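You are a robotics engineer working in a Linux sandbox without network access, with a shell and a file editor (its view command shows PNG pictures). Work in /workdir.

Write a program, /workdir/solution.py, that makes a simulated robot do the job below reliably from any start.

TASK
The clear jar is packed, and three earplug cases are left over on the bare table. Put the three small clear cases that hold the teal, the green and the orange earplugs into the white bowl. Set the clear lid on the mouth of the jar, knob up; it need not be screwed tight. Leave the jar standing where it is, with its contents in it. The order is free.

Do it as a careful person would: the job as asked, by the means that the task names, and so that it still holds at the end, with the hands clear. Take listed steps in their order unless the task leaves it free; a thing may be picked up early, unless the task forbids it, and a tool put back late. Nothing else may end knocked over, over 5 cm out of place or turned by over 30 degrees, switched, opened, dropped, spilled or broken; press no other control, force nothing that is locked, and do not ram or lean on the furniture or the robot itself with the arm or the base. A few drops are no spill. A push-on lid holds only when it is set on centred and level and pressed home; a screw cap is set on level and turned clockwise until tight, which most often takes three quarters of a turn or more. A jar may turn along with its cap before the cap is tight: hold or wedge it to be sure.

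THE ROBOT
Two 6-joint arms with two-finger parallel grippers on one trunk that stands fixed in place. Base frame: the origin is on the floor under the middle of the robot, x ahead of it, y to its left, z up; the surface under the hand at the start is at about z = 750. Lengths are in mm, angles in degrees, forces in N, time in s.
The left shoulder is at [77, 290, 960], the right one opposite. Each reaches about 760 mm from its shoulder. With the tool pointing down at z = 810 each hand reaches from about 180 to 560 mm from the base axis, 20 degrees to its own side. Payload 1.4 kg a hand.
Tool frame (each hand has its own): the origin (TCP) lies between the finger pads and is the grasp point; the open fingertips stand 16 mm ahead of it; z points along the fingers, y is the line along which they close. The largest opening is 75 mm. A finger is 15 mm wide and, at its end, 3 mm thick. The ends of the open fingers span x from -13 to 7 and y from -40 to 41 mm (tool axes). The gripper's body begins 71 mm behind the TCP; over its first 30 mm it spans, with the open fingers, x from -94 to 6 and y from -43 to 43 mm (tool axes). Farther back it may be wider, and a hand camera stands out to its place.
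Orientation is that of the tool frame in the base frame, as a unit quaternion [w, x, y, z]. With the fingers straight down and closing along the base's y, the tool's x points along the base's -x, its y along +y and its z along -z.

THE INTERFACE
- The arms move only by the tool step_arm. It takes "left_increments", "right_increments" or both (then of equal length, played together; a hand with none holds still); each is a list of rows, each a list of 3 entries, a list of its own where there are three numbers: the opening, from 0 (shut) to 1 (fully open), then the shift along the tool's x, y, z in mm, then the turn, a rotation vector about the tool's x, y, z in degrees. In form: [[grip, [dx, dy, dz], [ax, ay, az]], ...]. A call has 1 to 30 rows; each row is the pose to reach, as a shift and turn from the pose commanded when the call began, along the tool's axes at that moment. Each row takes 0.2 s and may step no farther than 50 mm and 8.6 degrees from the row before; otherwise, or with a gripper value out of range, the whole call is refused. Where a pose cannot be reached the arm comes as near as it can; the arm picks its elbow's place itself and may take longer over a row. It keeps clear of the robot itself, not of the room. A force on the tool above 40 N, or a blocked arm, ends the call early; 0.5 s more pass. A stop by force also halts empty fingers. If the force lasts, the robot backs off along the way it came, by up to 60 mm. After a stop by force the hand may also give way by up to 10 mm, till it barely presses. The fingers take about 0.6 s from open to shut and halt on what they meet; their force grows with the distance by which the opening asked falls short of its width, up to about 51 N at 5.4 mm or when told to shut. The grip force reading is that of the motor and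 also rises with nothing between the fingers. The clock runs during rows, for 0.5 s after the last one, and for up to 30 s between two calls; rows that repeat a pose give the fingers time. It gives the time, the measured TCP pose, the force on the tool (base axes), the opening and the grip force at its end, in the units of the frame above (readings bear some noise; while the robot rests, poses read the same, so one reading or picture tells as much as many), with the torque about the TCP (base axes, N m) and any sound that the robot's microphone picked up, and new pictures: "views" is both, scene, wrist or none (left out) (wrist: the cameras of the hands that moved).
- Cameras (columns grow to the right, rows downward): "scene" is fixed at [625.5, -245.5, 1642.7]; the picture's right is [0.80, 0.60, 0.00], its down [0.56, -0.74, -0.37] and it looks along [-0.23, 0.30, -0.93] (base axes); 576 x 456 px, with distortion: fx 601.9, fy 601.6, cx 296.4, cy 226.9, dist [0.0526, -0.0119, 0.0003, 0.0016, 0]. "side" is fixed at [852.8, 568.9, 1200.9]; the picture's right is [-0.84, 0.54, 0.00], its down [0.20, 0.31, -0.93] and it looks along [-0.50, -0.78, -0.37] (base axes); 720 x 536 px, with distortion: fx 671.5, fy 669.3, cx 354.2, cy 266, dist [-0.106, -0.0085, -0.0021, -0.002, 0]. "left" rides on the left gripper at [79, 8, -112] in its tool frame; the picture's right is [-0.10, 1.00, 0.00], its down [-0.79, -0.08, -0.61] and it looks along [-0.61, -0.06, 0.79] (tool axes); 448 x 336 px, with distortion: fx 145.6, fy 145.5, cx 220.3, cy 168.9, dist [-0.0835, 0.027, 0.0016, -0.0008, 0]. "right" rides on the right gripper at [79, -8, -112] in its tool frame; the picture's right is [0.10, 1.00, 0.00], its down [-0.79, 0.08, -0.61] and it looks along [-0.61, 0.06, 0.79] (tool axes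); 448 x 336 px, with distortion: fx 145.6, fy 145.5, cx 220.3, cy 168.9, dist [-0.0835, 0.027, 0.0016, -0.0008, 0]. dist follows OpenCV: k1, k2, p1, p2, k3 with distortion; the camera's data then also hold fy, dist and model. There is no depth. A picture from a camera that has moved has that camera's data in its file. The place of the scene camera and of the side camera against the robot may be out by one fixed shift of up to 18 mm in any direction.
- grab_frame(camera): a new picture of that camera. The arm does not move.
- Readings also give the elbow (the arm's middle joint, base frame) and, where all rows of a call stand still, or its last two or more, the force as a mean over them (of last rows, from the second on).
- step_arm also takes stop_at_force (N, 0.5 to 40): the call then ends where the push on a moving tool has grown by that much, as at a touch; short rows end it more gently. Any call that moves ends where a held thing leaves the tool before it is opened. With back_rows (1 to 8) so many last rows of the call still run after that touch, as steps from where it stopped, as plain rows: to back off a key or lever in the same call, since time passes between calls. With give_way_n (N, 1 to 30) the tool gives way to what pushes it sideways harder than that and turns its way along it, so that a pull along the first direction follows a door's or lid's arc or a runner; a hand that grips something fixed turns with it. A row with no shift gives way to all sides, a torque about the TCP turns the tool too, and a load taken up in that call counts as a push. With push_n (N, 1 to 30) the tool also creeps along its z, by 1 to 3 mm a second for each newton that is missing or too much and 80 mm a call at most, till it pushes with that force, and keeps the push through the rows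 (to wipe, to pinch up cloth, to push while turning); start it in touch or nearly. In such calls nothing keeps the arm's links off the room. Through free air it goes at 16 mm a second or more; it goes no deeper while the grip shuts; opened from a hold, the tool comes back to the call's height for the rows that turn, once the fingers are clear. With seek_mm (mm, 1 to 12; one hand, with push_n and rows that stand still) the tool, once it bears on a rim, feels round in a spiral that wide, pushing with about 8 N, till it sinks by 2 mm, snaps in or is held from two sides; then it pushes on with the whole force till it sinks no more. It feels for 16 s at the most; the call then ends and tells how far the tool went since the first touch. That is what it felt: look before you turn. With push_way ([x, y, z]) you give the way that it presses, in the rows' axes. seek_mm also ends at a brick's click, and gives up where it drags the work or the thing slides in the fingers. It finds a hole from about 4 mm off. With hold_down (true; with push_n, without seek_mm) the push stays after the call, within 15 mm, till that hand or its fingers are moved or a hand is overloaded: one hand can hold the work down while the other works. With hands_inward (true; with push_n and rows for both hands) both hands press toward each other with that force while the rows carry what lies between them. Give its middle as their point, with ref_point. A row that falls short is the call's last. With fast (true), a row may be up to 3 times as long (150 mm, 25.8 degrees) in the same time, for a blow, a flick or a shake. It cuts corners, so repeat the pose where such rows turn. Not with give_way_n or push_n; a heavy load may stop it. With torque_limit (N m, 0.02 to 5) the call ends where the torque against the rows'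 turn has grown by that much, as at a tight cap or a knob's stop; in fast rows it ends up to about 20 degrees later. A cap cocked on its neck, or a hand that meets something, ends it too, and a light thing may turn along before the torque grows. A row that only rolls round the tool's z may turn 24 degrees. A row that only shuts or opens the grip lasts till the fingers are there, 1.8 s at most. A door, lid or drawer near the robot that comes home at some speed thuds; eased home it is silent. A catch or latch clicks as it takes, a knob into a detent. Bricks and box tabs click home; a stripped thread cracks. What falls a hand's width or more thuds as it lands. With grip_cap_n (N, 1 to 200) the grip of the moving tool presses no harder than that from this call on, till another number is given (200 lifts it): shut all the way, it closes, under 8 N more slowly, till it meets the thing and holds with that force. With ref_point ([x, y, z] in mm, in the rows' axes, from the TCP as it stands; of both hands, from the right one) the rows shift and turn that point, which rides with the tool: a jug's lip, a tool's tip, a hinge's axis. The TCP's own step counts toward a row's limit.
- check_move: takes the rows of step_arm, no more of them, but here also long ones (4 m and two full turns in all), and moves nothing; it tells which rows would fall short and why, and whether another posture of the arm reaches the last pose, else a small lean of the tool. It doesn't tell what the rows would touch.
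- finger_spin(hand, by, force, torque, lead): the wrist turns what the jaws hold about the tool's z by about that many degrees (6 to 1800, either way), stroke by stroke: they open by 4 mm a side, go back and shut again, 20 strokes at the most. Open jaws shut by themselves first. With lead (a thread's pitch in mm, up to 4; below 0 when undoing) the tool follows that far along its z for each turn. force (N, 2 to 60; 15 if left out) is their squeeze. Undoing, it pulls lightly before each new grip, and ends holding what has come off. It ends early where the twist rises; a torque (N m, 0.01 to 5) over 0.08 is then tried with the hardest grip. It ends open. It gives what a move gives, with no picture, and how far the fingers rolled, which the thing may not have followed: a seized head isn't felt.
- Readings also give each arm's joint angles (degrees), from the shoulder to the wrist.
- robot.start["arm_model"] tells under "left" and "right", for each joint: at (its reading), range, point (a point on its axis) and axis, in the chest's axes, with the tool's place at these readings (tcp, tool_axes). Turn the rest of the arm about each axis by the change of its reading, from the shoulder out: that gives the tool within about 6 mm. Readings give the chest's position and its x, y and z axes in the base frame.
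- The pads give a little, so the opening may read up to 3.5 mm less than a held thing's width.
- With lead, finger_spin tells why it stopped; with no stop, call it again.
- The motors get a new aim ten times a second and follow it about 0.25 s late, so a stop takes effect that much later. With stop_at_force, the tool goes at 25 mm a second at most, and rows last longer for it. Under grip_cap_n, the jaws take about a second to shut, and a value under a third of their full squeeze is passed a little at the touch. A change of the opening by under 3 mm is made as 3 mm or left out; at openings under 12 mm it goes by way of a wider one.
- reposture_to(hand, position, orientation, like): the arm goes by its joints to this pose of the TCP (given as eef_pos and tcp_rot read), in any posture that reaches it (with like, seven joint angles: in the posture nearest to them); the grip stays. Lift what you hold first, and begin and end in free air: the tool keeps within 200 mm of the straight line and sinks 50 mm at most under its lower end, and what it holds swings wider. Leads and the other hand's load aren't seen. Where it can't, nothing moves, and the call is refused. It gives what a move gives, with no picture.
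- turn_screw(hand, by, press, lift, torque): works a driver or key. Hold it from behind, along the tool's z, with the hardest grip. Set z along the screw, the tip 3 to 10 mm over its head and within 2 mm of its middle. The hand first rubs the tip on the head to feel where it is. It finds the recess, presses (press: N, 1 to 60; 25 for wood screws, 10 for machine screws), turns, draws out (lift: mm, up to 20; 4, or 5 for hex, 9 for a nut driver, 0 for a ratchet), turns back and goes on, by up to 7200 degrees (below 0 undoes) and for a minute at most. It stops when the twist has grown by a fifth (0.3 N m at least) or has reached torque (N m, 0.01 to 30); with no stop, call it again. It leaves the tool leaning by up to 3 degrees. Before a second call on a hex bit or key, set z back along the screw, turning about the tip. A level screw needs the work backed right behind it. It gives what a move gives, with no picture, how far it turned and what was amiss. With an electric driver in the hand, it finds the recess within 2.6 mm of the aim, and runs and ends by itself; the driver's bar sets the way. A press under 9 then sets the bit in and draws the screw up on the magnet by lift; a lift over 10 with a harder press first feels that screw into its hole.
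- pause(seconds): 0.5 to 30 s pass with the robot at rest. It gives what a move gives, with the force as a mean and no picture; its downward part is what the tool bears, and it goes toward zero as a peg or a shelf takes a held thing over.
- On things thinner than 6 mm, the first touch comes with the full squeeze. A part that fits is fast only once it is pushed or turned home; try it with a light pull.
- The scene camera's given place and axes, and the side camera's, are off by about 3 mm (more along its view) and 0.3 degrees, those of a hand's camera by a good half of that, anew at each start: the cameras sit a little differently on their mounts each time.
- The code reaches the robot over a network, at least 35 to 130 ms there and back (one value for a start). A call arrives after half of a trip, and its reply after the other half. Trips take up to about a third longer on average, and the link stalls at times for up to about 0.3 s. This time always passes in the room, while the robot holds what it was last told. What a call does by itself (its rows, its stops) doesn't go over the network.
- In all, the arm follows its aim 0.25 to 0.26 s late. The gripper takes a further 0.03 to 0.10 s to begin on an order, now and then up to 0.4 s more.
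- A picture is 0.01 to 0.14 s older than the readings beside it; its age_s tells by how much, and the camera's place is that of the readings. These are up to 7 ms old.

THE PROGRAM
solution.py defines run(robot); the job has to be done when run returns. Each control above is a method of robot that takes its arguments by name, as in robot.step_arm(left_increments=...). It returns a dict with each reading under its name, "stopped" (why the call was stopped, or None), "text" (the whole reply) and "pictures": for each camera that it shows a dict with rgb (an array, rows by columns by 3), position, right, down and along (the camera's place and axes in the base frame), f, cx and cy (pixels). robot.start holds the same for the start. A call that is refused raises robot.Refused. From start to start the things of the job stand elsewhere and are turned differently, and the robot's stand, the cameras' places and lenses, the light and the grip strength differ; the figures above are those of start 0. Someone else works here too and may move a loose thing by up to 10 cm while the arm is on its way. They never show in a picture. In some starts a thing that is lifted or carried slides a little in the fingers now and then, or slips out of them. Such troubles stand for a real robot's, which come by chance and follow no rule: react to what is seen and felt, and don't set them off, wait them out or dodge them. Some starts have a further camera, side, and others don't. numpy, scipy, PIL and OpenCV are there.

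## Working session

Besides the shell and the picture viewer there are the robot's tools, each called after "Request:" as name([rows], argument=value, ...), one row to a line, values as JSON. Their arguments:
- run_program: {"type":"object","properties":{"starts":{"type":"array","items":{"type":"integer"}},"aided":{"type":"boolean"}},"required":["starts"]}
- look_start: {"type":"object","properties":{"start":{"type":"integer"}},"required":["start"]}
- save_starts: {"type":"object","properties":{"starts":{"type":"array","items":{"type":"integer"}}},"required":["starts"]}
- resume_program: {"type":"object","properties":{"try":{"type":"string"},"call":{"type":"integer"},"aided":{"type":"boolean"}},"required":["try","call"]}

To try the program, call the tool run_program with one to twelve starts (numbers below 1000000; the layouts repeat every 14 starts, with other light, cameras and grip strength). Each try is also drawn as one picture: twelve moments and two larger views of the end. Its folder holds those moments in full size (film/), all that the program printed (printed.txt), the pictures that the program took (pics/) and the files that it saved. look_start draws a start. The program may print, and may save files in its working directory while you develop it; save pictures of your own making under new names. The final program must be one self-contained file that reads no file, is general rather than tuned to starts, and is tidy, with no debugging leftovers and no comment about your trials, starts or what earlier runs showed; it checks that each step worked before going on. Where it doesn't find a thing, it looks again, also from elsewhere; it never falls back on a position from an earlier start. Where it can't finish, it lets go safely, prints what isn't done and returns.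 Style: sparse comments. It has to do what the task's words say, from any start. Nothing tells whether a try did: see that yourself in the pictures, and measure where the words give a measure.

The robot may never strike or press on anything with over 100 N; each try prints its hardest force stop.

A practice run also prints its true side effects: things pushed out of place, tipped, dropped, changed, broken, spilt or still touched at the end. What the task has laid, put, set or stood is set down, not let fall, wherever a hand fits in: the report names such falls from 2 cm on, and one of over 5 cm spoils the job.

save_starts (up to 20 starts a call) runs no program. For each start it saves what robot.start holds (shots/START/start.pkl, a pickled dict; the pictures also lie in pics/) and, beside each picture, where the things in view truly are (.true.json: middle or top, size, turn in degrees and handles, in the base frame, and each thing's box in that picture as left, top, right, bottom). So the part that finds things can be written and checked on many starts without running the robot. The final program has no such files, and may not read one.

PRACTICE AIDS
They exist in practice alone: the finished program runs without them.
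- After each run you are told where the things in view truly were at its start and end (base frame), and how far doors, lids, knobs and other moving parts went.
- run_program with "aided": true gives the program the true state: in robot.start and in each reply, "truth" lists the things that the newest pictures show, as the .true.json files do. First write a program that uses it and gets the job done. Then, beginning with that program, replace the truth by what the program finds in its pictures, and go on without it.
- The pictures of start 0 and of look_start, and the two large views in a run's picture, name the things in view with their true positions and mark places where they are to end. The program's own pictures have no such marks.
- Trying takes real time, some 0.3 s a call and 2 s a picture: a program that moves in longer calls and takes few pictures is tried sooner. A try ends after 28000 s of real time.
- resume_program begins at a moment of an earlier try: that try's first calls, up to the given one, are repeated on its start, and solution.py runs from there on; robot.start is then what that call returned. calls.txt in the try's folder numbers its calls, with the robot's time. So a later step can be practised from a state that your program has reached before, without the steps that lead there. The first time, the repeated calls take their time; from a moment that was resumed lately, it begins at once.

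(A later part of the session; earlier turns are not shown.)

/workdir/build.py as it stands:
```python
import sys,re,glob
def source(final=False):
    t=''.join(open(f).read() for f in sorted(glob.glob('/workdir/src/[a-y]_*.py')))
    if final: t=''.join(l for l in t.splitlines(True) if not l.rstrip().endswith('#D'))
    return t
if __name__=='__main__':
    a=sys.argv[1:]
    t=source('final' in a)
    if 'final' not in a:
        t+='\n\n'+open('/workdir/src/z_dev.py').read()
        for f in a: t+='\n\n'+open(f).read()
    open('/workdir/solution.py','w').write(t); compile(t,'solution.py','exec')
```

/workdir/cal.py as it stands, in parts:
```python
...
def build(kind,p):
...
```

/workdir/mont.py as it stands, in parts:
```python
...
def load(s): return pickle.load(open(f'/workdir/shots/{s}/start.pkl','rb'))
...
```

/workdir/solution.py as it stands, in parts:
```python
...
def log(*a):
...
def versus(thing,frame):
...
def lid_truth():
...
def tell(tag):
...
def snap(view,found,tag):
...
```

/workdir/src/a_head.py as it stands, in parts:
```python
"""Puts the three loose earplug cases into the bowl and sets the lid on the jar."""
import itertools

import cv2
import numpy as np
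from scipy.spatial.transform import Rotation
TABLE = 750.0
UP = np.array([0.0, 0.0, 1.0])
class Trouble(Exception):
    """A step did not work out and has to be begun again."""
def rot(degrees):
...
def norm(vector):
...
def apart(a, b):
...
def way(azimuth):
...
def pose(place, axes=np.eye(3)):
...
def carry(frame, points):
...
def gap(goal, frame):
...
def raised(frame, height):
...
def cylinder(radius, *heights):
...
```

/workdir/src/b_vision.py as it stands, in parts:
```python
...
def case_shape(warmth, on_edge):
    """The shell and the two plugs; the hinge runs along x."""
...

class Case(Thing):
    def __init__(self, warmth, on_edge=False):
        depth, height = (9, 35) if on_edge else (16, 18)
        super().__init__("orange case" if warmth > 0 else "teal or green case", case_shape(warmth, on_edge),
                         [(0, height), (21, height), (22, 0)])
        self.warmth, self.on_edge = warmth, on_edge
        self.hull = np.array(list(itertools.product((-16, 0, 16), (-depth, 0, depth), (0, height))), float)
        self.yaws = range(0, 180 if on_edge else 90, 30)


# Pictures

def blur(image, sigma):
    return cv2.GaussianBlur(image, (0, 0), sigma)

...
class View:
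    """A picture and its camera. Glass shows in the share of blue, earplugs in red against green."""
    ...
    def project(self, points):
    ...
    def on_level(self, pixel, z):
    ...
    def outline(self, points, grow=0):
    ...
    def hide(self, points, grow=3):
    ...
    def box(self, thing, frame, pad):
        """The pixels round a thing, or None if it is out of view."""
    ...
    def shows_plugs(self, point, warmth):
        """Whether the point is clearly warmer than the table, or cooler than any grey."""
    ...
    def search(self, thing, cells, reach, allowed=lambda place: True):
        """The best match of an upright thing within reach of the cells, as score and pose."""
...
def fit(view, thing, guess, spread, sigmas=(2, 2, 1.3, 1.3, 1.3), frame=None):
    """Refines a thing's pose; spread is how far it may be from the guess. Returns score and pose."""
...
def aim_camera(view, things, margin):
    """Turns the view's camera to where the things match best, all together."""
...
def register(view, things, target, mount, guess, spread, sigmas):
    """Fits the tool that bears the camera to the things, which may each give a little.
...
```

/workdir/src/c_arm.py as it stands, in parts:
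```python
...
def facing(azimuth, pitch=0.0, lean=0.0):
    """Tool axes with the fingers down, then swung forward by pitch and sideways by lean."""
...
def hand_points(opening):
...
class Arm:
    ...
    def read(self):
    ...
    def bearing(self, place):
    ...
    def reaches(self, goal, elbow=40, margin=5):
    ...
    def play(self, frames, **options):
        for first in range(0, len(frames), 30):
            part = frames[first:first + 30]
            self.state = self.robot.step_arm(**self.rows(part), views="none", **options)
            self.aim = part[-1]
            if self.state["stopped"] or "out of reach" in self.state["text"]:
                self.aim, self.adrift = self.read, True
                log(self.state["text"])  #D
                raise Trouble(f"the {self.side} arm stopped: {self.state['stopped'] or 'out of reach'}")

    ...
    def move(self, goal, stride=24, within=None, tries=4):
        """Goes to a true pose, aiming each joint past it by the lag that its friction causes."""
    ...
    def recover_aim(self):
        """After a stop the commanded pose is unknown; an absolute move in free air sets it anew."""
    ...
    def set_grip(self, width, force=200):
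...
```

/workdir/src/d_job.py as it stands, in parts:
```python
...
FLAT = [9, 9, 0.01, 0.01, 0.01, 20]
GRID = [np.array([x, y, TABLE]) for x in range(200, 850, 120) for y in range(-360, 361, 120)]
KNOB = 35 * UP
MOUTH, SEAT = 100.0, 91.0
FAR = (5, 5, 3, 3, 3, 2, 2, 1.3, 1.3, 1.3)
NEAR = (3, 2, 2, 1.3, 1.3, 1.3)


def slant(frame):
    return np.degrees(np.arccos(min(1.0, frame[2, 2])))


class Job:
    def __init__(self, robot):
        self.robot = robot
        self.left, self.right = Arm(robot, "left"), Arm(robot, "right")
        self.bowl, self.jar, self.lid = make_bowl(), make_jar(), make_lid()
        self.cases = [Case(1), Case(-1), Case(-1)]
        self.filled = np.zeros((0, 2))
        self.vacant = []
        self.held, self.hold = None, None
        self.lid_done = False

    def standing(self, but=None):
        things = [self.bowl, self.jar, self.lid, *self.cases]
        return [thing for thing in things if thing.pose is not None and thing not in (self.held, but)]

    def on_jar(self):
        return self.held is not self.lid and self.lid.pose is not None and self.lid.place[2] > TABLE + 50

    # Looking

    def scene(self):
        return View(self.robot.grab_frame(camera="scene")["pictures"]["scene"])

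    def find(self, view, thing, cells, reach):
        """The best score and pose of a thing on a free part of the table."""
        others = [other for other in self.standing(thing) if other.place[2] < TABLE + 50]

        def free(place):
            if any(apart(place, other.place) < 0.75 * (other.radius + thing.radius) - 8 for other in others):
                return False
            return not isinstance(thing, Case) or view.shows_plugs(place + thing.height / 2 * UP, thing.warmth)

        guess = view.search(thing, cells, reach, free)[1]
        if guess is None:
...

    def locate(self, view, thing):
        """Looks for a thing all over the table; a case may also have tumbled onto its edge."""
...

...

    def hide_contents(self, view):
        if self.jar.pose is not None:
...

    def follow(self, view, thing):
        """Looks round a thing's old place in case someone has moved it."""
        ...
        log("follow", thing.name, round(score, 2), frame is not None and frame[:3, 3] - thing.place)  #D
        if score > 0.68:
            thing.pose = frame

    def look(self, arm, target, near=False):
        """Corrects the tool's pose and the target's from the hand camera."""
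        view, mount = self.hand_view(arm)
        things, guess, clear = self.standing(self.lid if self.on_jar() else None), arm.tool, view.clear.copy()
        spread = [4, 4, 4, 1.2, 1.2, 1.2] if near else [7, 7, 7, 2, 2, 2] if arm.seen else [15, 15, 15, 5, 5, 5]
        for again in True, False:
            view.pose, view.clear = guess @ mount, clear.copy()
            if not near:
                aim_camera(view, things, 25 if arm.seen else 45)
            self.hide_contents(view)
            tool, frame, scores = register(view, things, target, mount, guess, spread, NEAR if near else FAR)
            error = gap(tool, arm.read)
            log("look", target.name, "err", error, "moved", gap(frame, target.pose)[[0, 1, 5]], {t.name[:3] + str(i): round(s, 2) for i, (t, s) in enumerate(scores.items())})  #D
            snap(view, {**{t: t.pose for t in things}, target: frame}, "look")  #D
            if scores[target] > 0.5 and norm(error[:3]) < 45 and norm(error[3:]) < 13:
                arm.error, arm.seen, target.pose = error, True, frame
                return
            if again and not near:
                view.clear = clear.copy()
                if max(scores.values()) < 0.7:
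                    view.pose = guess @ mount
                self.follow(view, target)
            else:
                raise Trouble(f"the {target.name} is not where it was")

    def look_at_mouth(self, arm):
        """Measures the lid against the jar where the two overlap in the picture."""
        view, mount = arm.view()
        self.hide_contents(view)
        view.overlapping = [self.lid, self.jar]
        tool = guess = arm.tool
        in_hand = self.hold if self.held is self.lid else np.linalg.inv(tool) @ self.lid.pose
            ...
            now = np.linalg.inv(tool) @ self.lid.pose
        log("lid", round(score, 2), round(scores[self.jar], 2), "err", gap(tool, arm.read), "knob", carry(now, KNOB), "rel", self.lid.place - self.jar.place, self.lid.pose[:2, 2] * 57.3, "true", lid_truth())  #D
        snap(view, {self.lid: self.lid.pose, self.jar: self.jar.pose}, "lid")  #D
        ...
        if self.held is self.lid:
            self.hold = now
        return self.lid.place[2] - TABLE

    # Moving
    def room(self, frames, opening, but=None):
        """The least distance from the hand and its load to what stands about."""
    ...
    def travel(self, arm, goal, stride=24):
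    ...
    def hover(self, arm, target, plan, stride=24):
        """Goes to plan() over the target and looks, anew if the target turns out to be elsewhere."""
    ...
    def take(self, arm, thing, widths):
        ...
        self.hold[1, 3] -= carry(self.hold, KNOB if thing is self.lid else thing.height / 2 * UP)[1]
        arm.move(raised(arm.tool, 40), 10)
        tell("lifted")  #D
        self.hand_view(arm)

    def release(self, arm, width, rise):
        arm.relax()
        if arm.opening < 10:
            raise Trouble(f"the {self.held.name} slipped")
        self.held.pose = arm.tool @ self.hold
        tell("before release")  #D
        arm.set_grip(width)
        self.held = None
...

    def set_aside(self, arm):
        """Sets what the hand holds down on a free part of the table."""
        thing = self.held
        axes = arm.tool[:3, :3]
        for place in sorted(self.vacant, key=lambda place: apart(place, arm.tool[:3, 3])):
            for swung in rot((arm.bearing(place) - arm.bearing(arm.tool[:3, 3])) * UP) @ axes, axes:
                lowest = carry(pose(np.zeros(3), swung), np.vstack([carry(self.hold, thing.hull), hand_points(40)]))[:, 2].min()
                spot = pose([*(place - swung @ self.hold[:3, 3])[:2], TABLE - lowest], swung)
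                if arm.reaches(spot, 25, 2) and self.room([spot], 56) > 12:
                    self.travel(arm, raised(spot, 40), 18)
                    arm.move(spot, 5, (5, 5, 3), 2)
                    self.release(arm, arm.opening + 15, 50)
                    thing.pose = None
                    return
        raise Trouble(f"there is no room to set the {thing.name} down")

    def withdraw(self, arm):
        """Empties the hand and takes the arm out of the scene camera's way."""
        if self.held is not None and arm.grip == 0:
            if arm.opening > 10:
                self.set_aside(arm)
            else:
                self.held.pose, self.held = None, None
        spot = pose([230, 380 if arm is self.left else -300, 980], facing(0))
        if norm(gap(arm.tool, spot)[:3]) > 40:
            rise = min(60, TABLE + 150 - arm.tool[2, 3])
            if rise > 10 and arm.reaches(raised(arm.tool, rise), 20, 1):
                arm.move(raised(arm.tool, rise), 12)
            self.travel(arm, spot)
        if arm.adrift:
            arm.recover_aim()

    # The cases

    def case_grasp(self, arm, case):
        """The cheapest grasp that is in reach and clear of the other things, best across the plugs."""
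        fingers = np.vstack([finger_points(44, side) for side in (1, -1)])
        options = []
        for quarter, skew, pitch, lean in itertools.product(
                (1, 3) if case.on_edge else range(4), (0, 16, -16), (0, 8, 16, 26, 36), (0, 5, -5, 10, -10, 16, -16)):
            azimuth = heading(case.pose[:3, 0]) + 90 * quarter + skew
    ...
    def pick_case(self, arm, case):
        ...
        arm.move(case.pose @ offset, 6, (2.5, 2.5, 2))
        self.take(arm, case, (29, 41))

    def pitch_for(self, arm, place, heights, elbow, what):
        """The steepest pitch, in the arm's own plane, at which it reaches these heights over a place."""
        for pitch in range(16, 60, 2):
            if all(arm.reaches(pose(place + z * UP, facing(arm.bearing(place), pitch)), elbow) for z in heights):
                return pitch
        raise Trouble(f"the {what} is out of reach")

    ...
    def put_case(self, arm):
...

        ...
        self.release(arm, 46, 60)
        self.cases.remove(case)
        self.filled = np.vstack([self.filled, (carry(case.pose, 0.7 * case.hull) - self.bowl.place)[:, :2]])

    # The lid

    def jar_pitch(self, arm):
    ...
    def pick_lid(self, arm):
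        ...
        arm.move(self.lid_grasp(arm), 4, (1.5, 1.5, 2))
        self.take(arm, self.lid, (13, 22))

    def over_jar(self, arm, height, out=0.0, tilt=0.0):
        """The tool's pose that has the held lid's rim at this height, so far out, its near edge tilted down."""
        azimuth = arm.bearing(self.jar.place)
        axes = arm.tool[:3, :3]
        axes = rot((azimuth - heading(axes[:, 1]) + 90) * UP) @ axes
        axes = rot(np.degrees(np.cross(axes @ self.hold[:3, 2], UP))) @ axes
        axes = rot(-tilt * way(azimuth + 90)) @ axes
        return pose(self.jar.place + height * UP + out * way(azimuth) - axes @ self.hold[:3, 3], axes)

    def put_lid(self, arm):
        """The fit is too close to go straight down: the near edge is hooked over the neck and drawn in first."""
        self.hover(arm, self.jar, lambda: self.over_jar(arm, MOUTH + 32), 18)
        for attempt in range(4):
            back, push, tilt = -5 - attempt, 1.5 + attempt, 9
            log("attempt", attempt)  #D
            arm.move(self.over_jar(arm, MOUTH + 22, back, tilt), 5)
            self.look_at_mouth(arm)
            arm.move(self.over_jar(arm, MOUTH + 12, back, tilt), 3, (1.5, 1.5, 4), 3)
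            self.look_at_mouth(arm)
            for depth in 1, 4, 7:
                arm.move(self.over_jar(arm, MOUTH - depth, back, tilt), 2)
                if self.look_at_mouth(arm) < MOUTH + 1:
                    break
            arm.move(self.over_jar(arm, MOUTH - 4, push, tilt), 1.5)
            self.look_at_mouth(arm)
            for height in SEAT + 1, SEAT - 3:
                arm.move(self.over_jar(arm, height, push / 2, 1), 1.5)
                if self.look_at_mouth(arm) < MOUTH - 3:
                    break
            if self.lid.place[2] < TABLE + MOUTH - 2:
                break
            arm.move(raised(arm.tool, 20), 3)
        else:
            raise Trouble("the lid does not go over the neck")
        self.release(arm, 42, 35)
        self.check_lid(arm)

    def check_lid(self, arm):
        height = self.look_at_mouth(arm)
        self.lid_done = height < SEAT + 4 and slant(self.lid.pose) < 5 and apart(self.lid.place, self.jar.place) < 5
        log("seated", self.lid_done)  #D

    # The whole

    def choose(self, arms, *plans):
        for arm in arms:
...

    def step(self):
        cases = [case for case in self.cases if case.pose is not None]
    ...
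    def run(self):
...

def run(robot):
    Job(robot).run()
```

View /workdir/v/tmp.png

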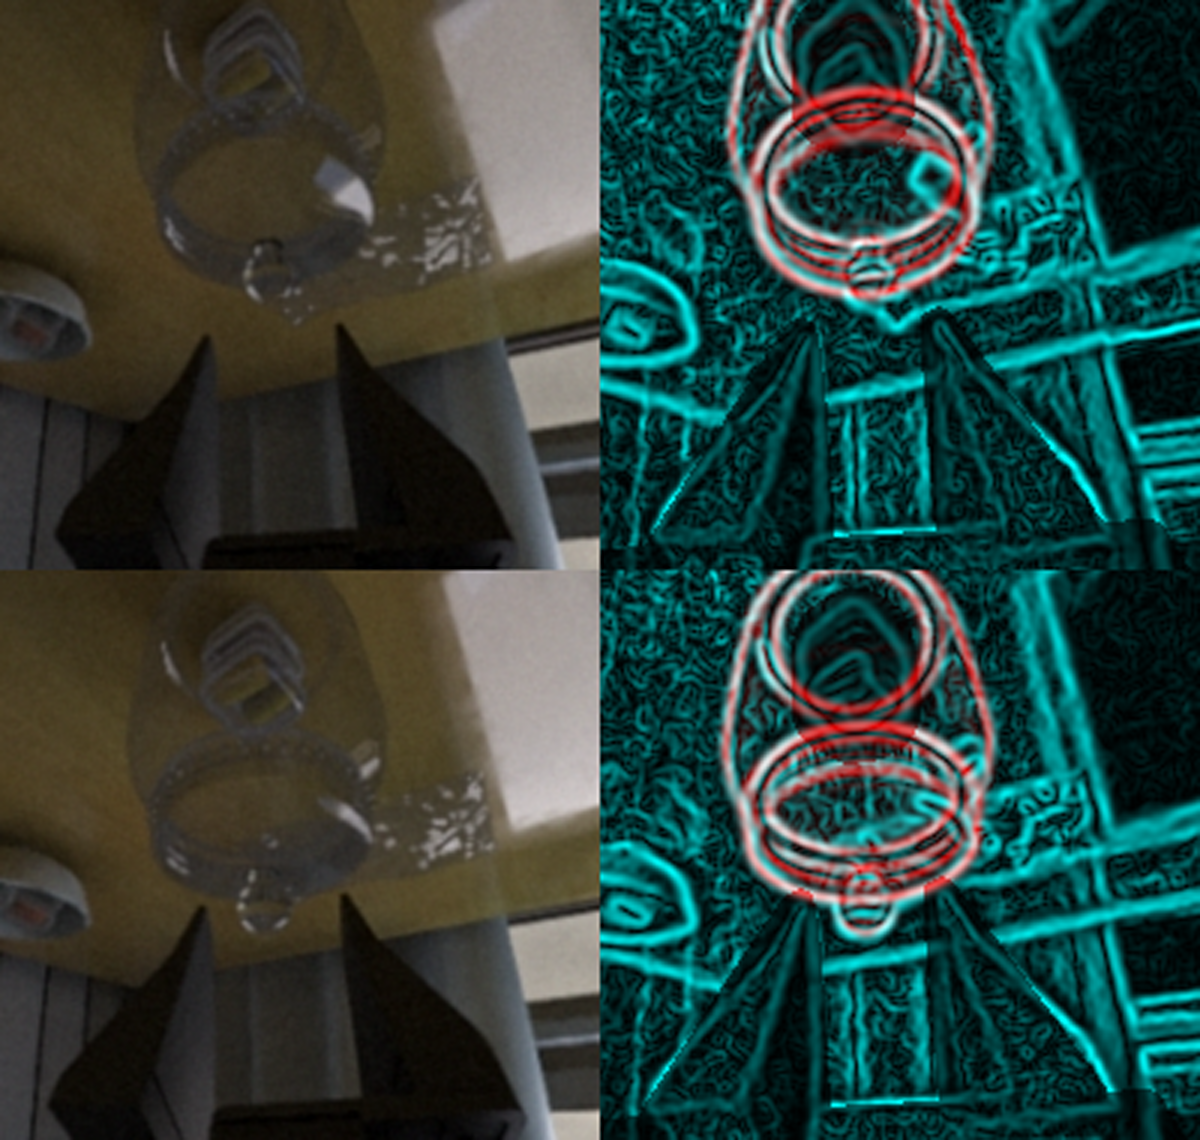

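```bash
cd /workdir; python - <<'E'
import re,glob,numpy as np,ast
rows=[]
for f in sorted(glob.glob('runs/00[78]*/out.txt')):
    L=open(f).read().splitlines()
    for l in L:
        m=re.search(r'rel \[(.*?)\] \[(.*?)\] true \[(.*?)\] tilt (\d+)',l)
        if m:
            r,t,tr=[np.array(x.split(),float) for x in m.groups()[:3]]
            rows.append((r[2]+38*np.linalg.norm(t)/57.3,tr[2]+38*np.sin(np.radians(float(m.group(4)))),*(r-tr)))
    T=[ast.literal_eval(l[l.index('[('):]) for l in L if ' gripped ' in l]
    print(f[5:-8],[(t[0][:2],t[1][:2]) for t in T[0]])
a=np.array(rows)
for lo,hi in(0,93.5),(93.5,97),(97,103),(103,110),(110,140):
    k=(a[:,1]>=lo)&(a[:,1]<hi); d=a[k,0]-a[k,1]
    if k.any(): print(lo,hi,k.sum(),'est',a[k,0].min().round(1),a[k,0].max().round(1),'err',d.mean().round(1),d.std().round(1),'xyz',a[k,2:].mean(0).round(1),a[k,2:].std(0).round(1))
E
grep -E "\] (lid |attempt|released)" runs/008_start0/out.txt | tail -9| cut -c1-200; grep -E "\] (lid |attempt)" runs/008_start11/out.txt | cut -c1-200
```

```text
007_start1 [('ea', [423, -73]), ('bo', [535, -209]), ('ea', [345, -104]), ('ea', [307, -48]), ('ja', [410, 70]), ('kn', [578, 25])]
007_start2 [('ea', [433, 63]), ('bo', [699, -96]), ('ea', [456, -27]), ('ea', [324, 80]), ('ja', [460, 170]), ('kn', [618, 105])]
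007_start3 [('ea', [446, 13]), ('bo', [554, -122]), ('ea', [390, -81]), ('ea', [313, -22]), ('ja', [410, 120]), ('kn', [542, 69])]
007_start4 [('ea', [403, -27]), ('bo', [615, -267]), ('ea', [407, -162]), ('ea', [308, -67]), ('ja', [410, 70]), ('kn', [566, 63])]
007_start5 [('ea', [360, -28]), ('bo', [510, -187]), ('ea', [318, -111]), ('ea', [250, -30]), ('ja', [360, 70]), ('kn', [529, 30])]
007_start6 [('ea', [433, 13]), ('bo', [532, -135]), ('ea', [403, -57]), ('ea', [303, 4]), ('ja', [410, 120]), ('kn', [566, 39])]
008_start0 [('ea', [456, 34]), ('bo', [654, -113]), ('ea', [459, -68]), ('ea', [374, 14]), ('ja', [460, 120]), ('kn', [620, 53])]
008_start10 [('ea', [382, 102]), ('bo', [603, -133]), ('ea', [408, -27]), ('ea', [333, 45]), ('ja', [460, 170]), ('kn', [612, 197])]
008_start11 [('ea', [451, -27]), ('bo', [669, -140]), ('ea', [419, -114]), ('ea', [294, 19]), ('ja', [410, 70]), ('kn', [578, 96])]
008_start12 [('ea', [450, 27]), ('bo', [570, -201]), ('ea', [410, -59]), ('ea', [324, 5]), ('ja', [410, 120]), ('kn', [575, 81])]
008_start13 [('ea', [376, -31]), ('bo', [578, -225]), ('ea', [384, -116]), ('ea', [292, -20]), ('ja', [410, 70]), ('kn', [585, 65])]
008_start7 [('ea', [444, 5]), ('bo', [646, -168]), ('ea', [403, -56]), ('ea', [293, 16]), ('ja', [410, 120]), ('kn', [578, 85])]
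008_start8 [('ea', [447, 79]), ('bo', [553, -31]), ('ea', [434, -37]), ('ea', [318, 46]), ('ja', [410, 170]), ('kn', [579, 150])]
008_start9 [('ea', [349, 77]), ('bo', [532, -106]), ('ea', [323, -14]), ('ea', [263, 45]), ('ja', [360, 170]), ('kn', [527, 145])]
0 93.5 32 est 90.7 95.0 err 1.1 1.3 xyz [-1.7  0.9 -0.2] [1.2 0.7 1. ]
93.5 97 2 est 94.8 99.5 err 1.2 3.3 xyz [-1.9  1.8  0.5] [1.3 0.6 0.2]
97 103 12 est 97.6 104.3 err 0.4 1.3 xyz [0.6 0.1 0.1] [2.  1.1 0.5]
103 110 19 est 101.7 109.8 err 0.1 1.6 xyz [ 1.8 -1.  -0.9] [1.1 1.1 1. ]
110 140 28 est 114.6 127.7 err 0.4 1.0 xyz [ 1.8 -1.3 -0.5] [0.9 0.7 0.8]
[138] lid 0.69 0.83 err [  7.1  -3.1 -15.2   2.8   3.1  -1.7] knob [1.1 1.8 4.1] rel [ -6.1   1.2 115.4] [-6.2  4.5] true [ -7.   3. 115.] tilt 10
[142] lid 0.65 0.82 err [  7.8  -1.3 -14.    2.7   3.1  -1.4] knob [1.3 1.9 3.8] rel [ -4.8   5.5 111.8] [-8.1  3. ] true [ -6.   6. 111.] tilt 11
[144] lid 0.63 0.77 err [  7.8   0.  -13.9   2.7   3.2  -1.3] knob [1.1 2.2 4.2] rel [ -4.9   2.8 101.8] [-7.5  4.1] true [ -7.   4. 102.] tilt 12
[146] lid 0.59 0.75 err [  7.9   1.4 -14.4   2.2   3.4  -1.2] knob [1.9 3.  4.5] rel [-5.6  2.6 96.3] [-6.7  4.5] true [-7.  3. 97.] tilt 12
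[148] lid 0.67 0.77 err [  8.    1.2 -14.9   2.3   3.4  -1.2] knob [2.4 2.3 3.2] rel [-3.3  1.8 93.7] [-10.5   3.3] true [-6.  1. 94.] tilt 13
[150] lid 0.72 0.85 err [  6.6   0.4 -13.    2.5   3.4  -1.6] knob [0.4 1.6 4.4] rel [-1.5  0.4 98.7] [-2.4 -0.4] true [-2.  0. 98.] tilt 4
[152] lid 0.62 0.8 err [  7.3   0.9 -13.3   2.2   3.9  -1.4] knob [0.7 1.6 4.4] rel [-1.7  1.7 91. ] [-1.3  1.1] true [-2.  0. 91.] tilt 2
[156] released [('earpl', [644, -119, 762], 0, None), ('bowl', [652, -114, 773], 0, None), ('earpl', [678, -104, 769], 25, None), ('earpl', [648, -122, 780], 0, None), ('jar l', [635, 46, 863], 0, Non
[158] lid 0.84 0.86 err [  6.8  -0.1 -15.2   2.4   3.6  -1.6] knob [22.4  1.9 28.1] rel [-1.5  1.3 91.9] [ 0.  -0.4] true [ 0.  0. 91.] tilt 0
[134] attempt 0
[136] lid 0.63 0.76 err [ 2.4 -6.5  3.9  0.1 -1.3 -0.5] knob [ 2.3 -0.4  3.7] rel [ -5.7   6.  120.5] [-8.   3.4] true [ -7.   7. 120.] tilt 9
[139] lid 0.63 0.73 err [ 2.7 -6.1  4.  -0.  -1.3 -0.4] knob [2.2 0.  3.2] rel [ -5.8   2.8 109.1] [-7.4  3.6] true [ -7.   3. 109.] tilt 9
[141] lid 0.68 0.76 err [ 2.5 -6.   5.  -0.  -1.2 -0.4] knob [6.1 1.6 1.2] rel [-6.1  2.6 98.8] [-11.1   6.2] true [-6.  1. 98.] tilt 10
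[143] lid 0.71 0.76 err [ 2.6 -5.6  3.9 -0.1 -1.1 -0.3] knob [ 6.6 -0.   1.9] rel [-3.1  2.  93.9] [-8.9  1.6] true [-2.  0. 94.] tilt 6
[145] lid 0.76 0.79 err [ 2.1 -6.1  3.5 -0.  -1.1 -0.6] knob [ 3.9 -0.6  4.6] rel [-2.5  0.9 91.7] [ 0.8 -0.3] true [ 0.  0. 92.] tilt 2
[151] lid 0.79 0.8 err [ 2.3 -6.3  3.2  0.  -1.4 -0.5] knob [23.9 -0.7 34.5] rel [-0.9 -0.  90.9] [-1.4 -0.6] true [ 0.  0. 91.] tilt 0
```

```bash
cd /workdir; cat dev.py | head -40; cat > t5.py <<'E'
import pickle,json,glob,numpy as np,cv2
import build
exec(build.source(True))
tiles=[]
for s in range(20):
    st=pickle.load(open(f'shots/{s}/start.pkl','rb'))
    for cam in 'scene',:
        f=glob.glob(f'shots/{s}/pics/*{cam}.true.json')[0]
        T=json.load(open(f)); T=T if isinstance(T,list) else T.get('things',T)
        print(s,[(t['name'],np.round(t.get('centre',t.get('top',[0,0]))[:2]).astype(int).tolist()) for t in T if t['name'] not in('earplug','case lid','earplug case','bowl','knobbed jar','jar lid','stock case')])
class R: start=st
for side in 'left','right':
    arm=Arm(R,side); j=Job.__new__(Job)
    for name,hs,el in ('bowl',(35,100),36),('bowl',(35,100),15),('jar',(120,170),50),('jar',(120,170),20):
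        out=[]
        for r in range(500,800,25):
            p=arm.pivots[0]*[1,1,0]+r*way(-20*arm.outward)+TABLE*UP
            try: out.append((r,j.pitch_for(arm,p,hs,el,'')))
            except Trouble: pass
        print(side,name,el,out)
E
python t5.py
```

```text
import numpy as np,pickle,time
from scipy.spatial.transform import Rotation as Rot
def rot(v): return Rot.from_rotvec(v).as_matrix()
def rv(R): return Rot.from_matrix(R).as_rotvec()
DOWN=np.diag([-1.,1,-1])
def tool(az,tilt,roll=0):
    return rot([0,0,np.radians(az)])@rot([0,-np.radians(tilt),0])@DOWN@rot([0,0,np.radians(roll)])
np.set_printoptions(precision=1,suppress=True,linewidth=200)
class Dev:
    def __init__(s,robot):
        s.r=robot;s.last=robot.start;s.log=[('start',robot.start)];s.grip={'left':1.,'right':1.}
        s.cmd={h:s.pose(h) for h in s.grip}
    def pose(s,h):
        q=s.last[h+'_tcp_rot']
        return np.array(s.last[h+'_eef_pos'],float),Rot.from_quat([*q[1:],q[0]]).as_matrix()
    def go(s,h,p=None,R=None,grip=None,step=30,hold=1,tag='',rel=False,**kw):
        p0,R0=s.pose(h) if rel else s.cmd[h]
        p=p0 if p is None else np.array(p,float);R=R0 if R is None else R
        if grip is not None:s.grip[h]=grip
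        d=R0.T@(p-p0);a=np.degrees(rv(R0.T@R))
        n=int(max(1,np.ceil(np.linalg.norm(d)/step),np.ceil(np.linalg.norm(a)/7)))
        rows=[[s.grip[h],list(d*min(1,k/n)),list(a*min(1,k/n))] for k in range(1,n+1+hold)]
        pc,Rc=s.cmd[h]
        s.cmd[h]=(pc+Rc@d,Rc@rot(np.radians(a)))
        s.last=s.r.step_arm(**{h+'_increments':rows},**kw)
        pm,Rm=s.pose(h)
        print(tag,h,'t',s.last['clock'],'goal',p,'meas',pm,'meas-cmd',pm-s.cmd[h][0],np.degrees(rv(Rm@s.cmd[h][1].T)),'F',s.last[h+'_wrist_force'],'open',s.last[h+'_opening'],s.last[h+'_grip_force'],'stop',s.last['stopped'])
        s.log.append((tag,s.last))
        return s.last
    def truth(s,name,rep=None):
        t=(rep or s.r.start)['truth']
        if isinstance(t,dict): t=t['things']
        return [x for x in t if x['name']==name]
    def save(s):
        pickle.dump(s.log,open('log.pkl','wb'))Traceback (most recent call last):
  File "/workdir/t5.py", line 3, in <module>
    exec(build.source(True))
    ~~~~^^^^^^^^^^^^^^^^^^^^
  File "<string>", line 973
    print("left:", [case.name for case in self.cases], "lid done:", self.lid_done)
IndentationError: expected an indented block after 'except' statement on line 972
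```

```bash
cd /workdir; sed -i 's/exec(build.source(True))/exec(build.source()); log=lambda *a:None/' t5.py; python t5.py 2>&1 | cut -c1-330
```

```text
0 []
1 []
2 []
3 []
4 []
5 []
6 []
7 []
8 []
9 []
10 []
11 []
12 []
13 []
14 []
15 []
16 []
17 []
18 []
19 []
left bowl 36 [(500, 16), (525, 16), (550, 20), (575, 26), (600, 32), (625, 38), (650, 44), (675, 50), (700, 58)]
left bowl 15 [(500, 16), (525, 16), (550, 18), (575, 24), (600, 30), (625, 36), (650, 42), (675, 48), (700, 54)]
left jar 50 [(500, 20), (525, 24), (550, 30), (575, 36), (600, 40), (625, 46), (650, 52), (675, 58)]
left jar 20 [(500, 16), (525, 18), (550, 24), (575, 30), (600, 36), (625, 40), (650, 46), (675, 52), (700, 58)]
right bowl 36 [(500, 16), (525, 16), (550, 20), (575, 26), (600, 32), (625, 38), (650, 44), (675, 50), (700, 58)]
right bowl 15 [(500, 16), (525, 16), (550, 18), (575, 24), (600, 30), (625, 36), (650, 42), (675, 48), (700, 54)]
right jar 50 [(500, 20), (525, 24), (550, 30), (575, 36), (600, 40), (625, 46), (650, 52), (675, 58)]
right jar 20 [(500, 16), (525, 18), (550, 24), (575, 30), (600, 36), (625, 40), (650, 46), (675, 52), (700, 58)]
```

```bash
cd /workdir; cat > t6.py <<'E'
import pickle,json,glob,numpy as np,cv2
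import build
exec(build.source()); log=lambda *a:None
tiles=[]
for s,p in (9,(553,542)),(11,(603,442)),(12,(603,492)):
    st=pickle.load(open(f'shots/{s}/start.pkl','rb'))
    v=View(st['pictures']['scene']); u=v.project(np.array([*p,759.])); print(u, v.shows_plugs(np.array([*p,759.]),1),v.shows_plugs(np.array([*p,759.]),-1))
    im=v.rgb[...,::-1].copy()
    c=cv2.getRectSubPix(im,(72,57),u.tolist())
    for x in range(200,850,20):
        for y in (-400,400): cv2.circle(im,tuple(v.project(np.array([x,y,750.])).astype(int).tolist()),1,(0,0,255))
    tiles.append(np.vstack([cv2.resize(im,(432,342),interpolation=cv2.INTER_AREA),cv2.resize(c,(432,342),interpolation=cv2.INTER_CUBIC)]))
cv2.imwrite('v/tmp.png',np.hstack(tiles))
E
python t6.py
```

```text
[538.43876346 480.59382743] False False
[503.33842865 452.42795792] False False
[340.53547513 -10.93440776] False False
```

View /workdir/v/tmp.png

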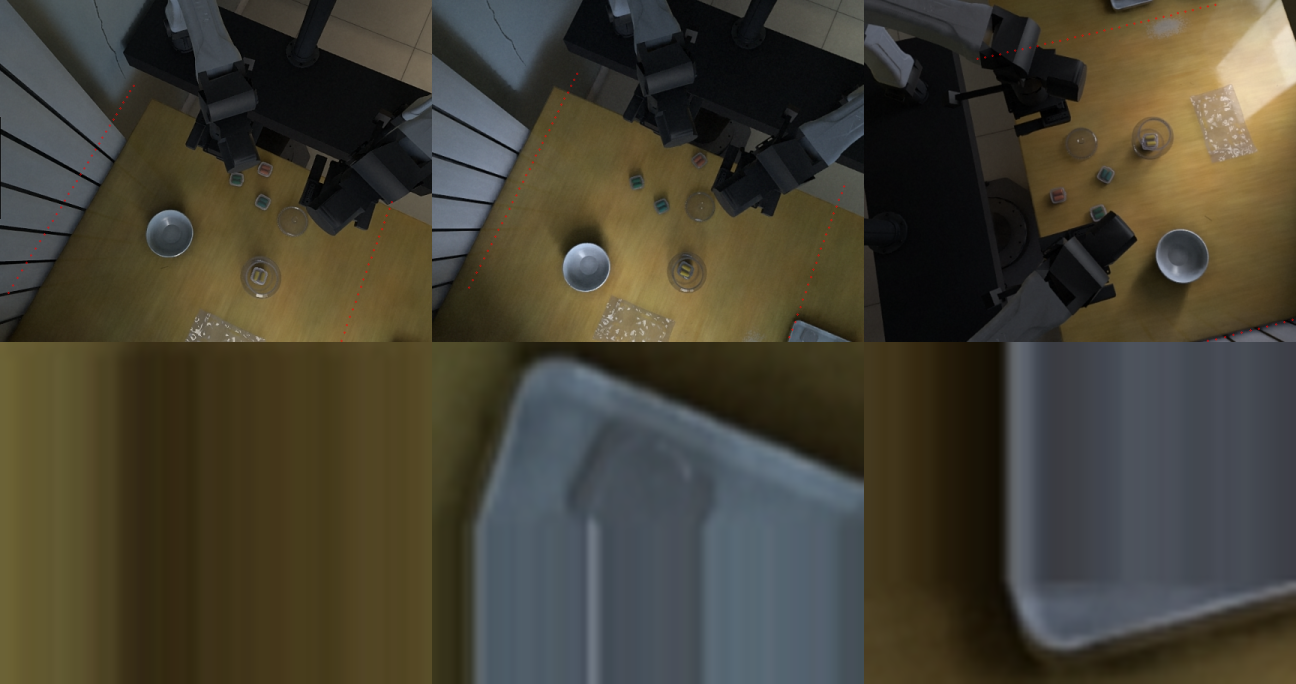

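```bash
cd /workdir; cp -r src old/src_008; python - <<'E'
p='src/d_job.py'; t=open(p).read()
def sub(a,b,n=1):
    global t
    assert t.count(a)==n,(a,t.count(a))
    t=t.replace(a,b)
def between(a,b,new):
    global t
    i=t.index(a); j=t.index(b,i) if b else len(t)
    t=t[:i]+new+t[j:]

sub("range(-360, 361, 120)","range(-300, 301, 120)")
between("def slant(frame):","class Job:","")
sub("""NEAR = (3, 2, 2, 1.3, 1.3, 1.3)

""","""NEAR = (3, 2, 2, 1.3, 1.3, 1.3)
LOOKOUTS = (300, -110), (450, -170), (300, 110), (450, 170)

""")
between("        self.cases = [Case(1)","    def on_jar",'''        self.cases, self.stowed = [Case(1), Case(-1), Case(-1)], []
        self.filled, self.vacant = np.zeros((0, 2)), []
        self.held, self.hold = None, None
        self.lid_done, self.searches, self.tries = False, 0, Counter()

    def things(self):
        return [self.bowl, self.jar, self.lid, *self.cases]

    def standing(self, but=None):
        return [thing for thing in self.things() if thing.pose is not None and thing not in (self.held, but)]

    def missing(self):
        return [thing for thing in self.things() if thing.pose is None]

''')
between("    # Looking\n","    def find(",'''    def rim(self):
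        """The height of the highest point of the lid's rim; below the mouth's, it is over the neck all round."""
        return carry(self.lid.pose, cylinder(38, 0))[:, 2].max() - TABLE

    # Looking

''')
between("    def locate(","    def hide_contents",'''    def locate(self, view, thing, least=0.56):
        """Looks for a thing all over the table; a case may also have tumbled onto its edge."""
        score, frame = self.find(view, thing, GRID, 88)
        if isinstance(thing, Case) and score < 0.78:
            thing.tumble()
            other = self.find(view, thing, GRID, 88)
            if other[0] > score + (0.05 if thing.on_edge else -0.05):
                score, frame = other
            else:
                thing.tumble()
        log("locate", thing.name, round(score, 2), getattr(thing, "on_edge", ""), frame is not None and frame[:3, 3], versus(thing, frame))  #D
        thing.pose = frame if score > least else None
        return thing.pose is not None

    def survey(self):
        """Maps the table from the scene camera, with both arms out of the way."""
        view = View(self.robot.grab_frame(camera="scene")["pictures"]["scene"])
        jar = self.jar.pose
        for thing in self.standing(self.lid if self.on_jar() else None):
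            score, frame = fit(view, thing, thing.pose, FLAT)
            thing.pose = frame if score > (0.55 if thing is self.jar else 0.64) else None
            log("survey", thing.name, round(score, 2), frame[:3, 3], versus(thing, frame))  #D
        for thing in self.missing():
            self.locate(view, thing)
        if self.on_jar() and jar is not None and self.jar.pose is not None:
            self.lid.pose = pose(self.jar.place - jar[:3, 3]) @ self.lid.pose
        if not self.cases:
            for case in list(self.stowed):
                if self.locate(view, case, 0.7):
                    self.stowed.remove(case)
                    self.cases.append(case)
        snap(view, {thing: thing.pose for thing in self.standing()}, "survey")  #D
        if self.bowl.pose is not None and view.box(self.bowl, self.bowl.pose, 0):
            inside = view.outline(carry(self.bowl.pose, cylinder(52, 45))) > 0
            tint = blur(view.tints[1], 1)
            marks = np.argwhere(inside & (np.abs(tint - np.median(tint[inside])) > 0.07))[::2, ::-1]
            spots = [view.on_level(mark, TABLE + 22) - self.bowl.place for mark in marks]
            self.filled = np.reshape(spots, (-1, 3))[:, :2]
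            log("filled", len(self.filled))  #D
        if not self.vacant:
            self.vacant = [thing.place for thing in self.standing() if thing not in (self.bowl, self.jar)]

    def search_by_hand(self):
        """Looks with the hands' cameras for what the scene camera does not show."""
        self.searches += 1
        if self.lid.pose is None and self.jar.pose is not None:
            with suppress(Trouble):
                self.inspect_jar()
        for x, y in LOOKOUTS:
            self.clear_away()
            if not self.missing():
                return
            arm, place = self.left if y > 0 else self.right, np.array([x, y, TABLE + 190])
            self.travel(arm, pose(place, facing(arm.bearing(place), 0.04 * (x - 300))))
            with suppress(Trouble):
                self.look(arm)
            view = arm.view()[0]
            for thing in self.missing():
                self.locate(view, thing, 0.62)
            snap(view, {thing: thing.pose for thing in self.standing()}, "lookout")  #D
        self.clear_away()

    def inspect_jar(self):
        """Looks whether the lid has come to lie on the jar, and how."""
        arm = self.choose((self.left, self.right), self.jar_pitch)
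        arm.grip = 45
        self.hover(arm, self.jar, lambda: pose(self.jar.place + 175 * UP,
                                               facing(arm.bearing(self.jar.place), self.jar_pitch(arm) - 6)))
        view = arm.view()[0]
        self.hide_contents(view)
        view.overlapping = [self.lid, self.jar]
        guesses = [pose(self.jar.place + z * UP) for z in (SEAT, MOUTH)]
        guesses += [pose(self.jar.place + MOUTH * UP + 8 * way(a), rot(14 * way(a + 90))) for a in range(0, 360, 60)]
        score, frame = max((fit(view, self.lid, guess, [6, 6, 6, 10, 10, 1], NEAR) for guess in guesses),
                           key=lambda found: found[0])
        log("inspect", round(score, 2), frame[:3, 3] - self.jar.place, frame[:2, 2] * 57.3, lid_truth())  #D
        snap(view, {self.lid: frame, self.jar: self.jar.pose}, "inspect")  #D
        if score > 0.6:
            self.lid.pose = frame
            self.check_lid(arm)

    def check_grip(self, arm):
        if self.held is not None and arm.opening < 10:
            raise Trouble(f"the {self.held.name} slipped")

    def hand_view(self, arm):
        self.check_grip(arm)
        view, mount = arm.view()
        if self.held is not None:
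            score, frame = fit(view, self.held, arm.tool @ self.hold, [5, 5, 5, 8, 8, 1], (4, 3, 3, 2, 2, 1.3, 1.3))
            log("hold", round(score, 2), gap(frame, arm.tool @ self.hold), arm.opening)  #D
            snap(view, {self.held: frame}, "hold")  #D
            if score > (0.5 if self.held is self.lid else 0.7):
                self.hold = np.linalg.inv(arm.tool) @ frame
            view.hide(carry(arm.tool @ self.hold, self.held.hull))
        return view, mount

''')
between("        if score > 0.68:\n            thing.pose = frame","    def look_at_mouth",'''        if score > 0.68:
            thing.pose = frame
        return score > 0.68

    def look(self, arm, target=None, near=False):
        """Corrects the tool's pose and the target's from the hand camera."""
        view, mount = self.hand_view(arm)
        things, guess, clear = self.standing(self.lid if self.on_jar() else None), arm.tool, view.clear.copy()
        spread = [4, 4, 4, 1.2, 1.2, 1.2] if near else [7, 7, 7, 2, 2, 2] if arm.seen else [15, 15, 15, 5, 5, 5]
        if not things:
            raise Trouble("there is nothing to go by")
        for again in not near, False:
            view.pose = guess @ mount
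            if not near:
                aim_camera(view, things, 25 if arm.seen else 45)
            self.hide_contents(view)
            tool, frame, scores = register(view, things, target, mount, guess, spread, NEAR if near else FAR)
            error, best = gap(tool, arm.read), max(scores.values())
            log("look", target and target.name, "err", error, "moved", target and gap(frame, target.pose)[[0, 1, 5]], {t.name[:3] + str(i): round(s, 2) for i, (t, s) in enumerate(scores.items())})  #D
            snap(view, {**{t: t.pose for t in things}, **({target: frame} if target else {})}, "look")  #D
            sound = norm(error[:3]) < 45 and norm(error[3:]) < 13
            lost = [thing for thing, score in scores.items() if (score < 0.5 if thing is target else score and score < 0.25)]
            view.clear = clear.copy()
            if best < 0.7 or not sound:
                view.pose = guess @ mount
            if not again or not sum(self.follow(view, thing) for thing in (lost if sound else things)):
                break
        if not sound or scores.get(target, best) < 0.5:
            raise Trouble("things are not where they were")
        arm.error, arm.seen = error, True
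        if target:
            target.pose = frame

''')
sub('''in the picture."""
        view, mount = arm.view()
''','''in the picture."""
        self.check_grip(arm)
        view, mount = arm.view()
''')
sub('''            self.hold = now
        return self.lid.place[2] - TABLE
''','''            self.hold = now
''')
sub('''"rel", self.lid.place - self.jar.place,''','''"rim", round(self.rim(), 1), "rel", self.lid.place - self.jar.place,''')
sub('''        arm.move(raised(arm.tool, 40), 10)
        tell("lifted")  #D
        self.hand_view(arm)
''','''
    def lift(self, arm):
        arm.move(raised(arm.tool, 40), 10)
        tell("lifted")  #D
        self.hand_view(arm)
''')
sub('''        if arm.opening < 10:
            raise Trouble(f"the {self.held.name} slipped")
        self.held.pose = arm.tool @ self.hold
''','''        self.check_grip(arm)
        self.held.pose = arm.tool @ self.hold
''')
between("    def set_aside(","    # The cases",'''    def set_aside(self, arm):
        """Sets what the hand holds down on a free part of the table."""
        thing, here, axes = self.held, arm.tool[:3, 3], arm.tool[:3, :3]
        points = np.vstack([carry(self.hold, thing.hull), hand_points(40)])
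        for place in sorted(self.vacant, key=lambda place: apart(place, here)):
            for swung in rot((arm.bearing(place) - arm.bearing(here)) * UP) @ axes, axes:
                spot = pose([*(place - swung @ self.hold[:3, 3])[:2], TABLE - (points @ swung[2]).min()], swung)
                if arm.reaches(spot, 25, 2) and self.room([spot], 56) > 12:
                    self.travel(arm, raised(spot, 40), 18)
                    with suppress(Trouble):
                        self.look(arm)
                    arm.move(spot, 5, (5, 5, 3), 2)
                    self.release(arm, arm.opening + 15, 50)
                    thing.pose = None
                    return
        self.let_go(arm)

    def let_go(self, arm):
        """Lowers the load onto whatever is below and opens the hand."""
        thing, drop = self.held, 0
        height = carry(arm.tool @ self.hold, thing.hull)[:, 2].min() - TABLE
        while drop < height and self.room([raised(arm.tool, -drop)], arm.opening) > 1:
            drop += 2
        with suppress(Trouble):
            arm.move(raised(arm.tool, -drop), 4)
        thing.pose, self.held = None, None
        arm.set_grip(56)

    def withdraw(self, arm):
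        """Empties the hand and takes the arm out of the scene camera's way."""
        if self.held is not None and arm.grip == 0:
            if arm.opening < 10:
                self.held.pose, self.held = None, None
            elif self.held is self.lid and self.at_neck(arm) and not self.lift_off(arm):
                self.leave_lid(arm)
            else:
                self.set_aside(arm)
        spot = pose([230, 380 if arm is self.left else -300, 980], facing(0))
        if norm(gap(arm.tool, spot)[:3]) > 40:
            rise = min(60, TABLE + 175 - arm.tool[2, 3])
            if rise > 10 and arm.reaches(raised(arm.tool, rise), 20, 1):
                arm.move(raised(arm.tool, rise), 12)
            arm.grip = 56
            self.travel(arm, spot)
        if arm.adrift:
            arm.recover_aim()

    def clear_away(self):
        for arm in self.right, self.left:
            self.withdraw(arm)

''')
sub('''        self.take(arm, case, (29, 41))
''','''        self.take(arm, case, (29, 41))
        self.lift(arm)
''')
sub('''        for pitch in range(16, 60, 2):
            if all(arm.reaches(pose(place + z * UP, facing(arm.bearing(place), pitch)), elbow) for z in heights):
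                return pitch
''','''        for bend, pitch in [*itertools.product([elbow], range(16, 55, 2)), *itertools.product([18], range(40, 71, 2))]:
            if all(arm.reaches(pose(place + z * UP, facing(arm.bearing(place), pitch)), bend) for z in heights):
                return pitch
''')
sub('''        self.cases.remove(case)
        self.filled = np.vstack([self.filled, (carry(case.pose, 0.7 * case.hull) - self.bowl.place)[:, :2]])
''','''        self.cases.remove(case)
        self.stowed.append(case)
        self.filled = np.vstack([self.filled, (carry(case.pose, 0.7 * case.hull) - self.bowl.place)[:, :2]])
''')
sub('''        self.take(arm, self.lid, (13, 22))
''','''        self.take(arm, self.lid, (13, 22))

    def at_neck(self, arm):
        place = (arm.tool @ self.hold)[:3, 3]
        return self.jar.pose is not None and apart(place, self.jar.place) < 25 and 80 < place[2] - TABLE < MOUTH + 8

    def lift_off(self, arm):
        """Lifts the lid off the neck, unless the thread has caught it and the jar comes along."""
        low = arm.tool
        arm.move(raised(low, 12), 2, (9, 9, 3), 2)
        view = arm.view()[0]
        self.hide_contents(view)
        self.lid.pose, view.overlapping = arm.tool @ self.hold, [self.lid, self.jar]
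        stays, follows = (fit(view, self.jar, motion @ self.jar.pose, [2, 2, 1, 1.5, 1.5, 1], NEAR)[0]
                          for motion in (np.eye(4), pose(gap(arm.tool, low)[:3])))
        log("lift off", stays, follows, lid_truth())  #D
        if follows > stays:
            arm.move(low, 2, (2, 2, 2), 2)
            return False
        arm.move(raised(low, 28), 4)
        return True
''')
between("        self.hover(arm, self.jar, lambda: self.over_jar(","    # The whole",'''        self.hover(arm, self.jar, lambda: self.over_jar(arm, MOUTH + 32), 18)
        for attempt in range(4):
            back, push, tilt = -5 - attempt, 1.5 + attempt, 9
            log("attempt", attempt)  #D
            arm.move(self.over_jar(arm, MOUTH + 22, back, tilt), 5)
            self.look_at_mouth(arm)
            arm.move(self.over_jar(arm, MOUTH + 12, back, tilt), 3, (1.5, 1.5, 4), 3)
            self.look_at_mouth(arm)
            for depth in 1, 4, 7:
                arm.move(self.over_jar(arm, MOUTH - depth, back, tilt), 2)
                self.look_at_mouth(arm)
                if self.lid.place[2] < TABLE + MOUTH + 1:
                    break
            arm.move(self.over_jar(arm, MOUTH - 4, push, tilt), 1.5)
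            self.look_at_mouth(arm)
            for height in SEAT + 1, SEAT - 3:
                arm.move(self.over_jar(arm, height, push / 2, 1), 1.5)
                self.look_at_mouth(arm)
                if self.rim() < SEATED:
                    return self.leave_lid(arm)
            if not self.lift_off(arm):
                return self.leave_lid(arm)
        raise Trouble("the lid does not go over the neck")

    def leave_lid(self, arm):
        self.release(arm, 42, 35)
        self.check_lid(arm)

    def check_lid(self, arm):
        self.look_at_mouth(arm)
        self.lid_done = self.rim() < SEATED and apart(self.lid.place, self.jar.place) < 8
        log("seated", self.lid_done)  #D

''')
sub("MOUTH, SEAT = 100.0, 91.0","MOUTH, SEAT, SEATED = 100.0, 91.0, 97.0")
between("    def step(self):","def run(robot)",'''    def stow(self, case):
        arm = self.choose((self.right, self.left), self.bowl_pitch, lambda arm: self.case_grasp(arm, case))
        self.pick_case(arm, case)
        self.put_case(arm)

    def close_jar(self):
        arm = self.choose((self.left, self.right), self.lid_grasp)
        self.pick_lid(arm)
        if not self.at_neck(arm):
            self.lift(arm)
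        elif not self.lift_off(arm):
            return self.leave_lid(arm)
        self.put_lid(arm)

    def next_thing(self):
        """The case nearest to the bowl, the lid last; what gave trouble waits for the others."""
        ready = []
        if self.bowl.pose is not None:
            ready = sorted((case for case in self.cases if case.pose is not None),
                           key=lambda case: apart(case.place, self.bowl.place))
        if not self.lid_done and self.lid.pose is not None and self.jar.pose is not None:
            ready.append(self.lid)
        return min((thing for thing in ready if self.tries[thing] < 6), key=lambda thing: self.tries[thing] // 2, default=None)

    def work(self):
        for _ in range(24):
            try:
                self.clear_away()
                self.survey()
                if self.missing() and self.searches < 3:
                    self.search_by_hand()
                thing = self.next_thing()
                if thing is None:
                    return
                self.tries[thing] += 1
                if thing is self.lid:
                    self.close_jar()
                else:
                    self.stow(thing)
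            except Trouble as trouble:
                print(f"Beginning again: {trouble}.")
                log("TROUBLE", trouble)  #D
                tell("trouble")  #D

    def finish(self):
        for arm in self.right, self.left:
            with suppress(Trouble):
                if self.held is not None and arm.grip == 0:
                    self.let_go(arm)
                self.withdraw(arm)
        for case in self.cases:
            print(f"Not done: the {case.name}", "was not found on the table, nor set into the bowl."
                  if case.pose is None else "is not in the bowl.")
        if not self.lid_done:
            print("Not done: the lid is not seated on the jar.")
        elif not self.cases:
            print("Done: the three cases are in the bowl and the lid is on the jar.")


''')
sub("    Job(robot).run()","""    job = Job(robot)
    try:
        job.work()
    finally:
        job.finish()""")
open(p,'w').write(t)

p='src/b_vision.py'; t=open(p).read()
between("class Case(Thing):","# Pictures",'''class Case(Thing):
    def __init__(self, warmth, on_edge=False):
        depth, height = (9, 35) if on_edge else (16, 18)
        super().__init__("orange case" if warmth > 0 else "teal or green case", case_shape(warmth, on_edge),
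                         [(0, height), (21, height), (22, 0)])
        self.warmth, self.on_edge = warmth, on_edge
        self.hull = np.array(list(itertools.product((-16, 0, 16), (-depth, 0, depth), (0, height))), float)
        self.yaws = range(0, 180 if on_edge else 90, 30)

    def tumble(self):
        self.__init__(self.warmth, not self.on_edge)


''')
open(p,'w').write(t)

p='src/a_head.py'; t=open(p).read()
sub("import itertools\n","import itertools\nfrom collections import Counter\nfrom contextlib import suppress\n")
open(p,'w').write(t)

p='src/c_arm.py'; t=open(p).read()
sub('''            self.state = self.robot.step_arm(**self.rows(part), views="none", **options)
''','''            try:
                self.state = self.robot.step_arm(**self.rows(part), views="none", **options)
            except self.robot.Refused as refusal:
                raise Trouble(f"a move of the {self.side} arm was refused: {refusal}")
''')
open(p,'w').write(t)
E
python build.py final && python build.py; sed -n '/^# The job/,/^class Job/p' solution.py
```

```text
# The job

FLAT = [9, 9, 0.01, 0.01, 0.01, 20]
GRID = [np.array([x, y, TABLE]) for x in range(200, 850, 120) for y in range(-300, 301, 120)]
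KNOB = 35 * UP
MOUTH, SEAT, SEATED = 100.0, 91.0, 97.0
FAR = (5, 5, 3, 3, 3, 2, 2, 1.3, 1.3, 1.3)
NEAR = (3, 2, 2, 1.3, 1.3, 1.3)
LOOKOUTS = (300, -110), (450, -170), (300, 110), (450, 170)


class Job:
```

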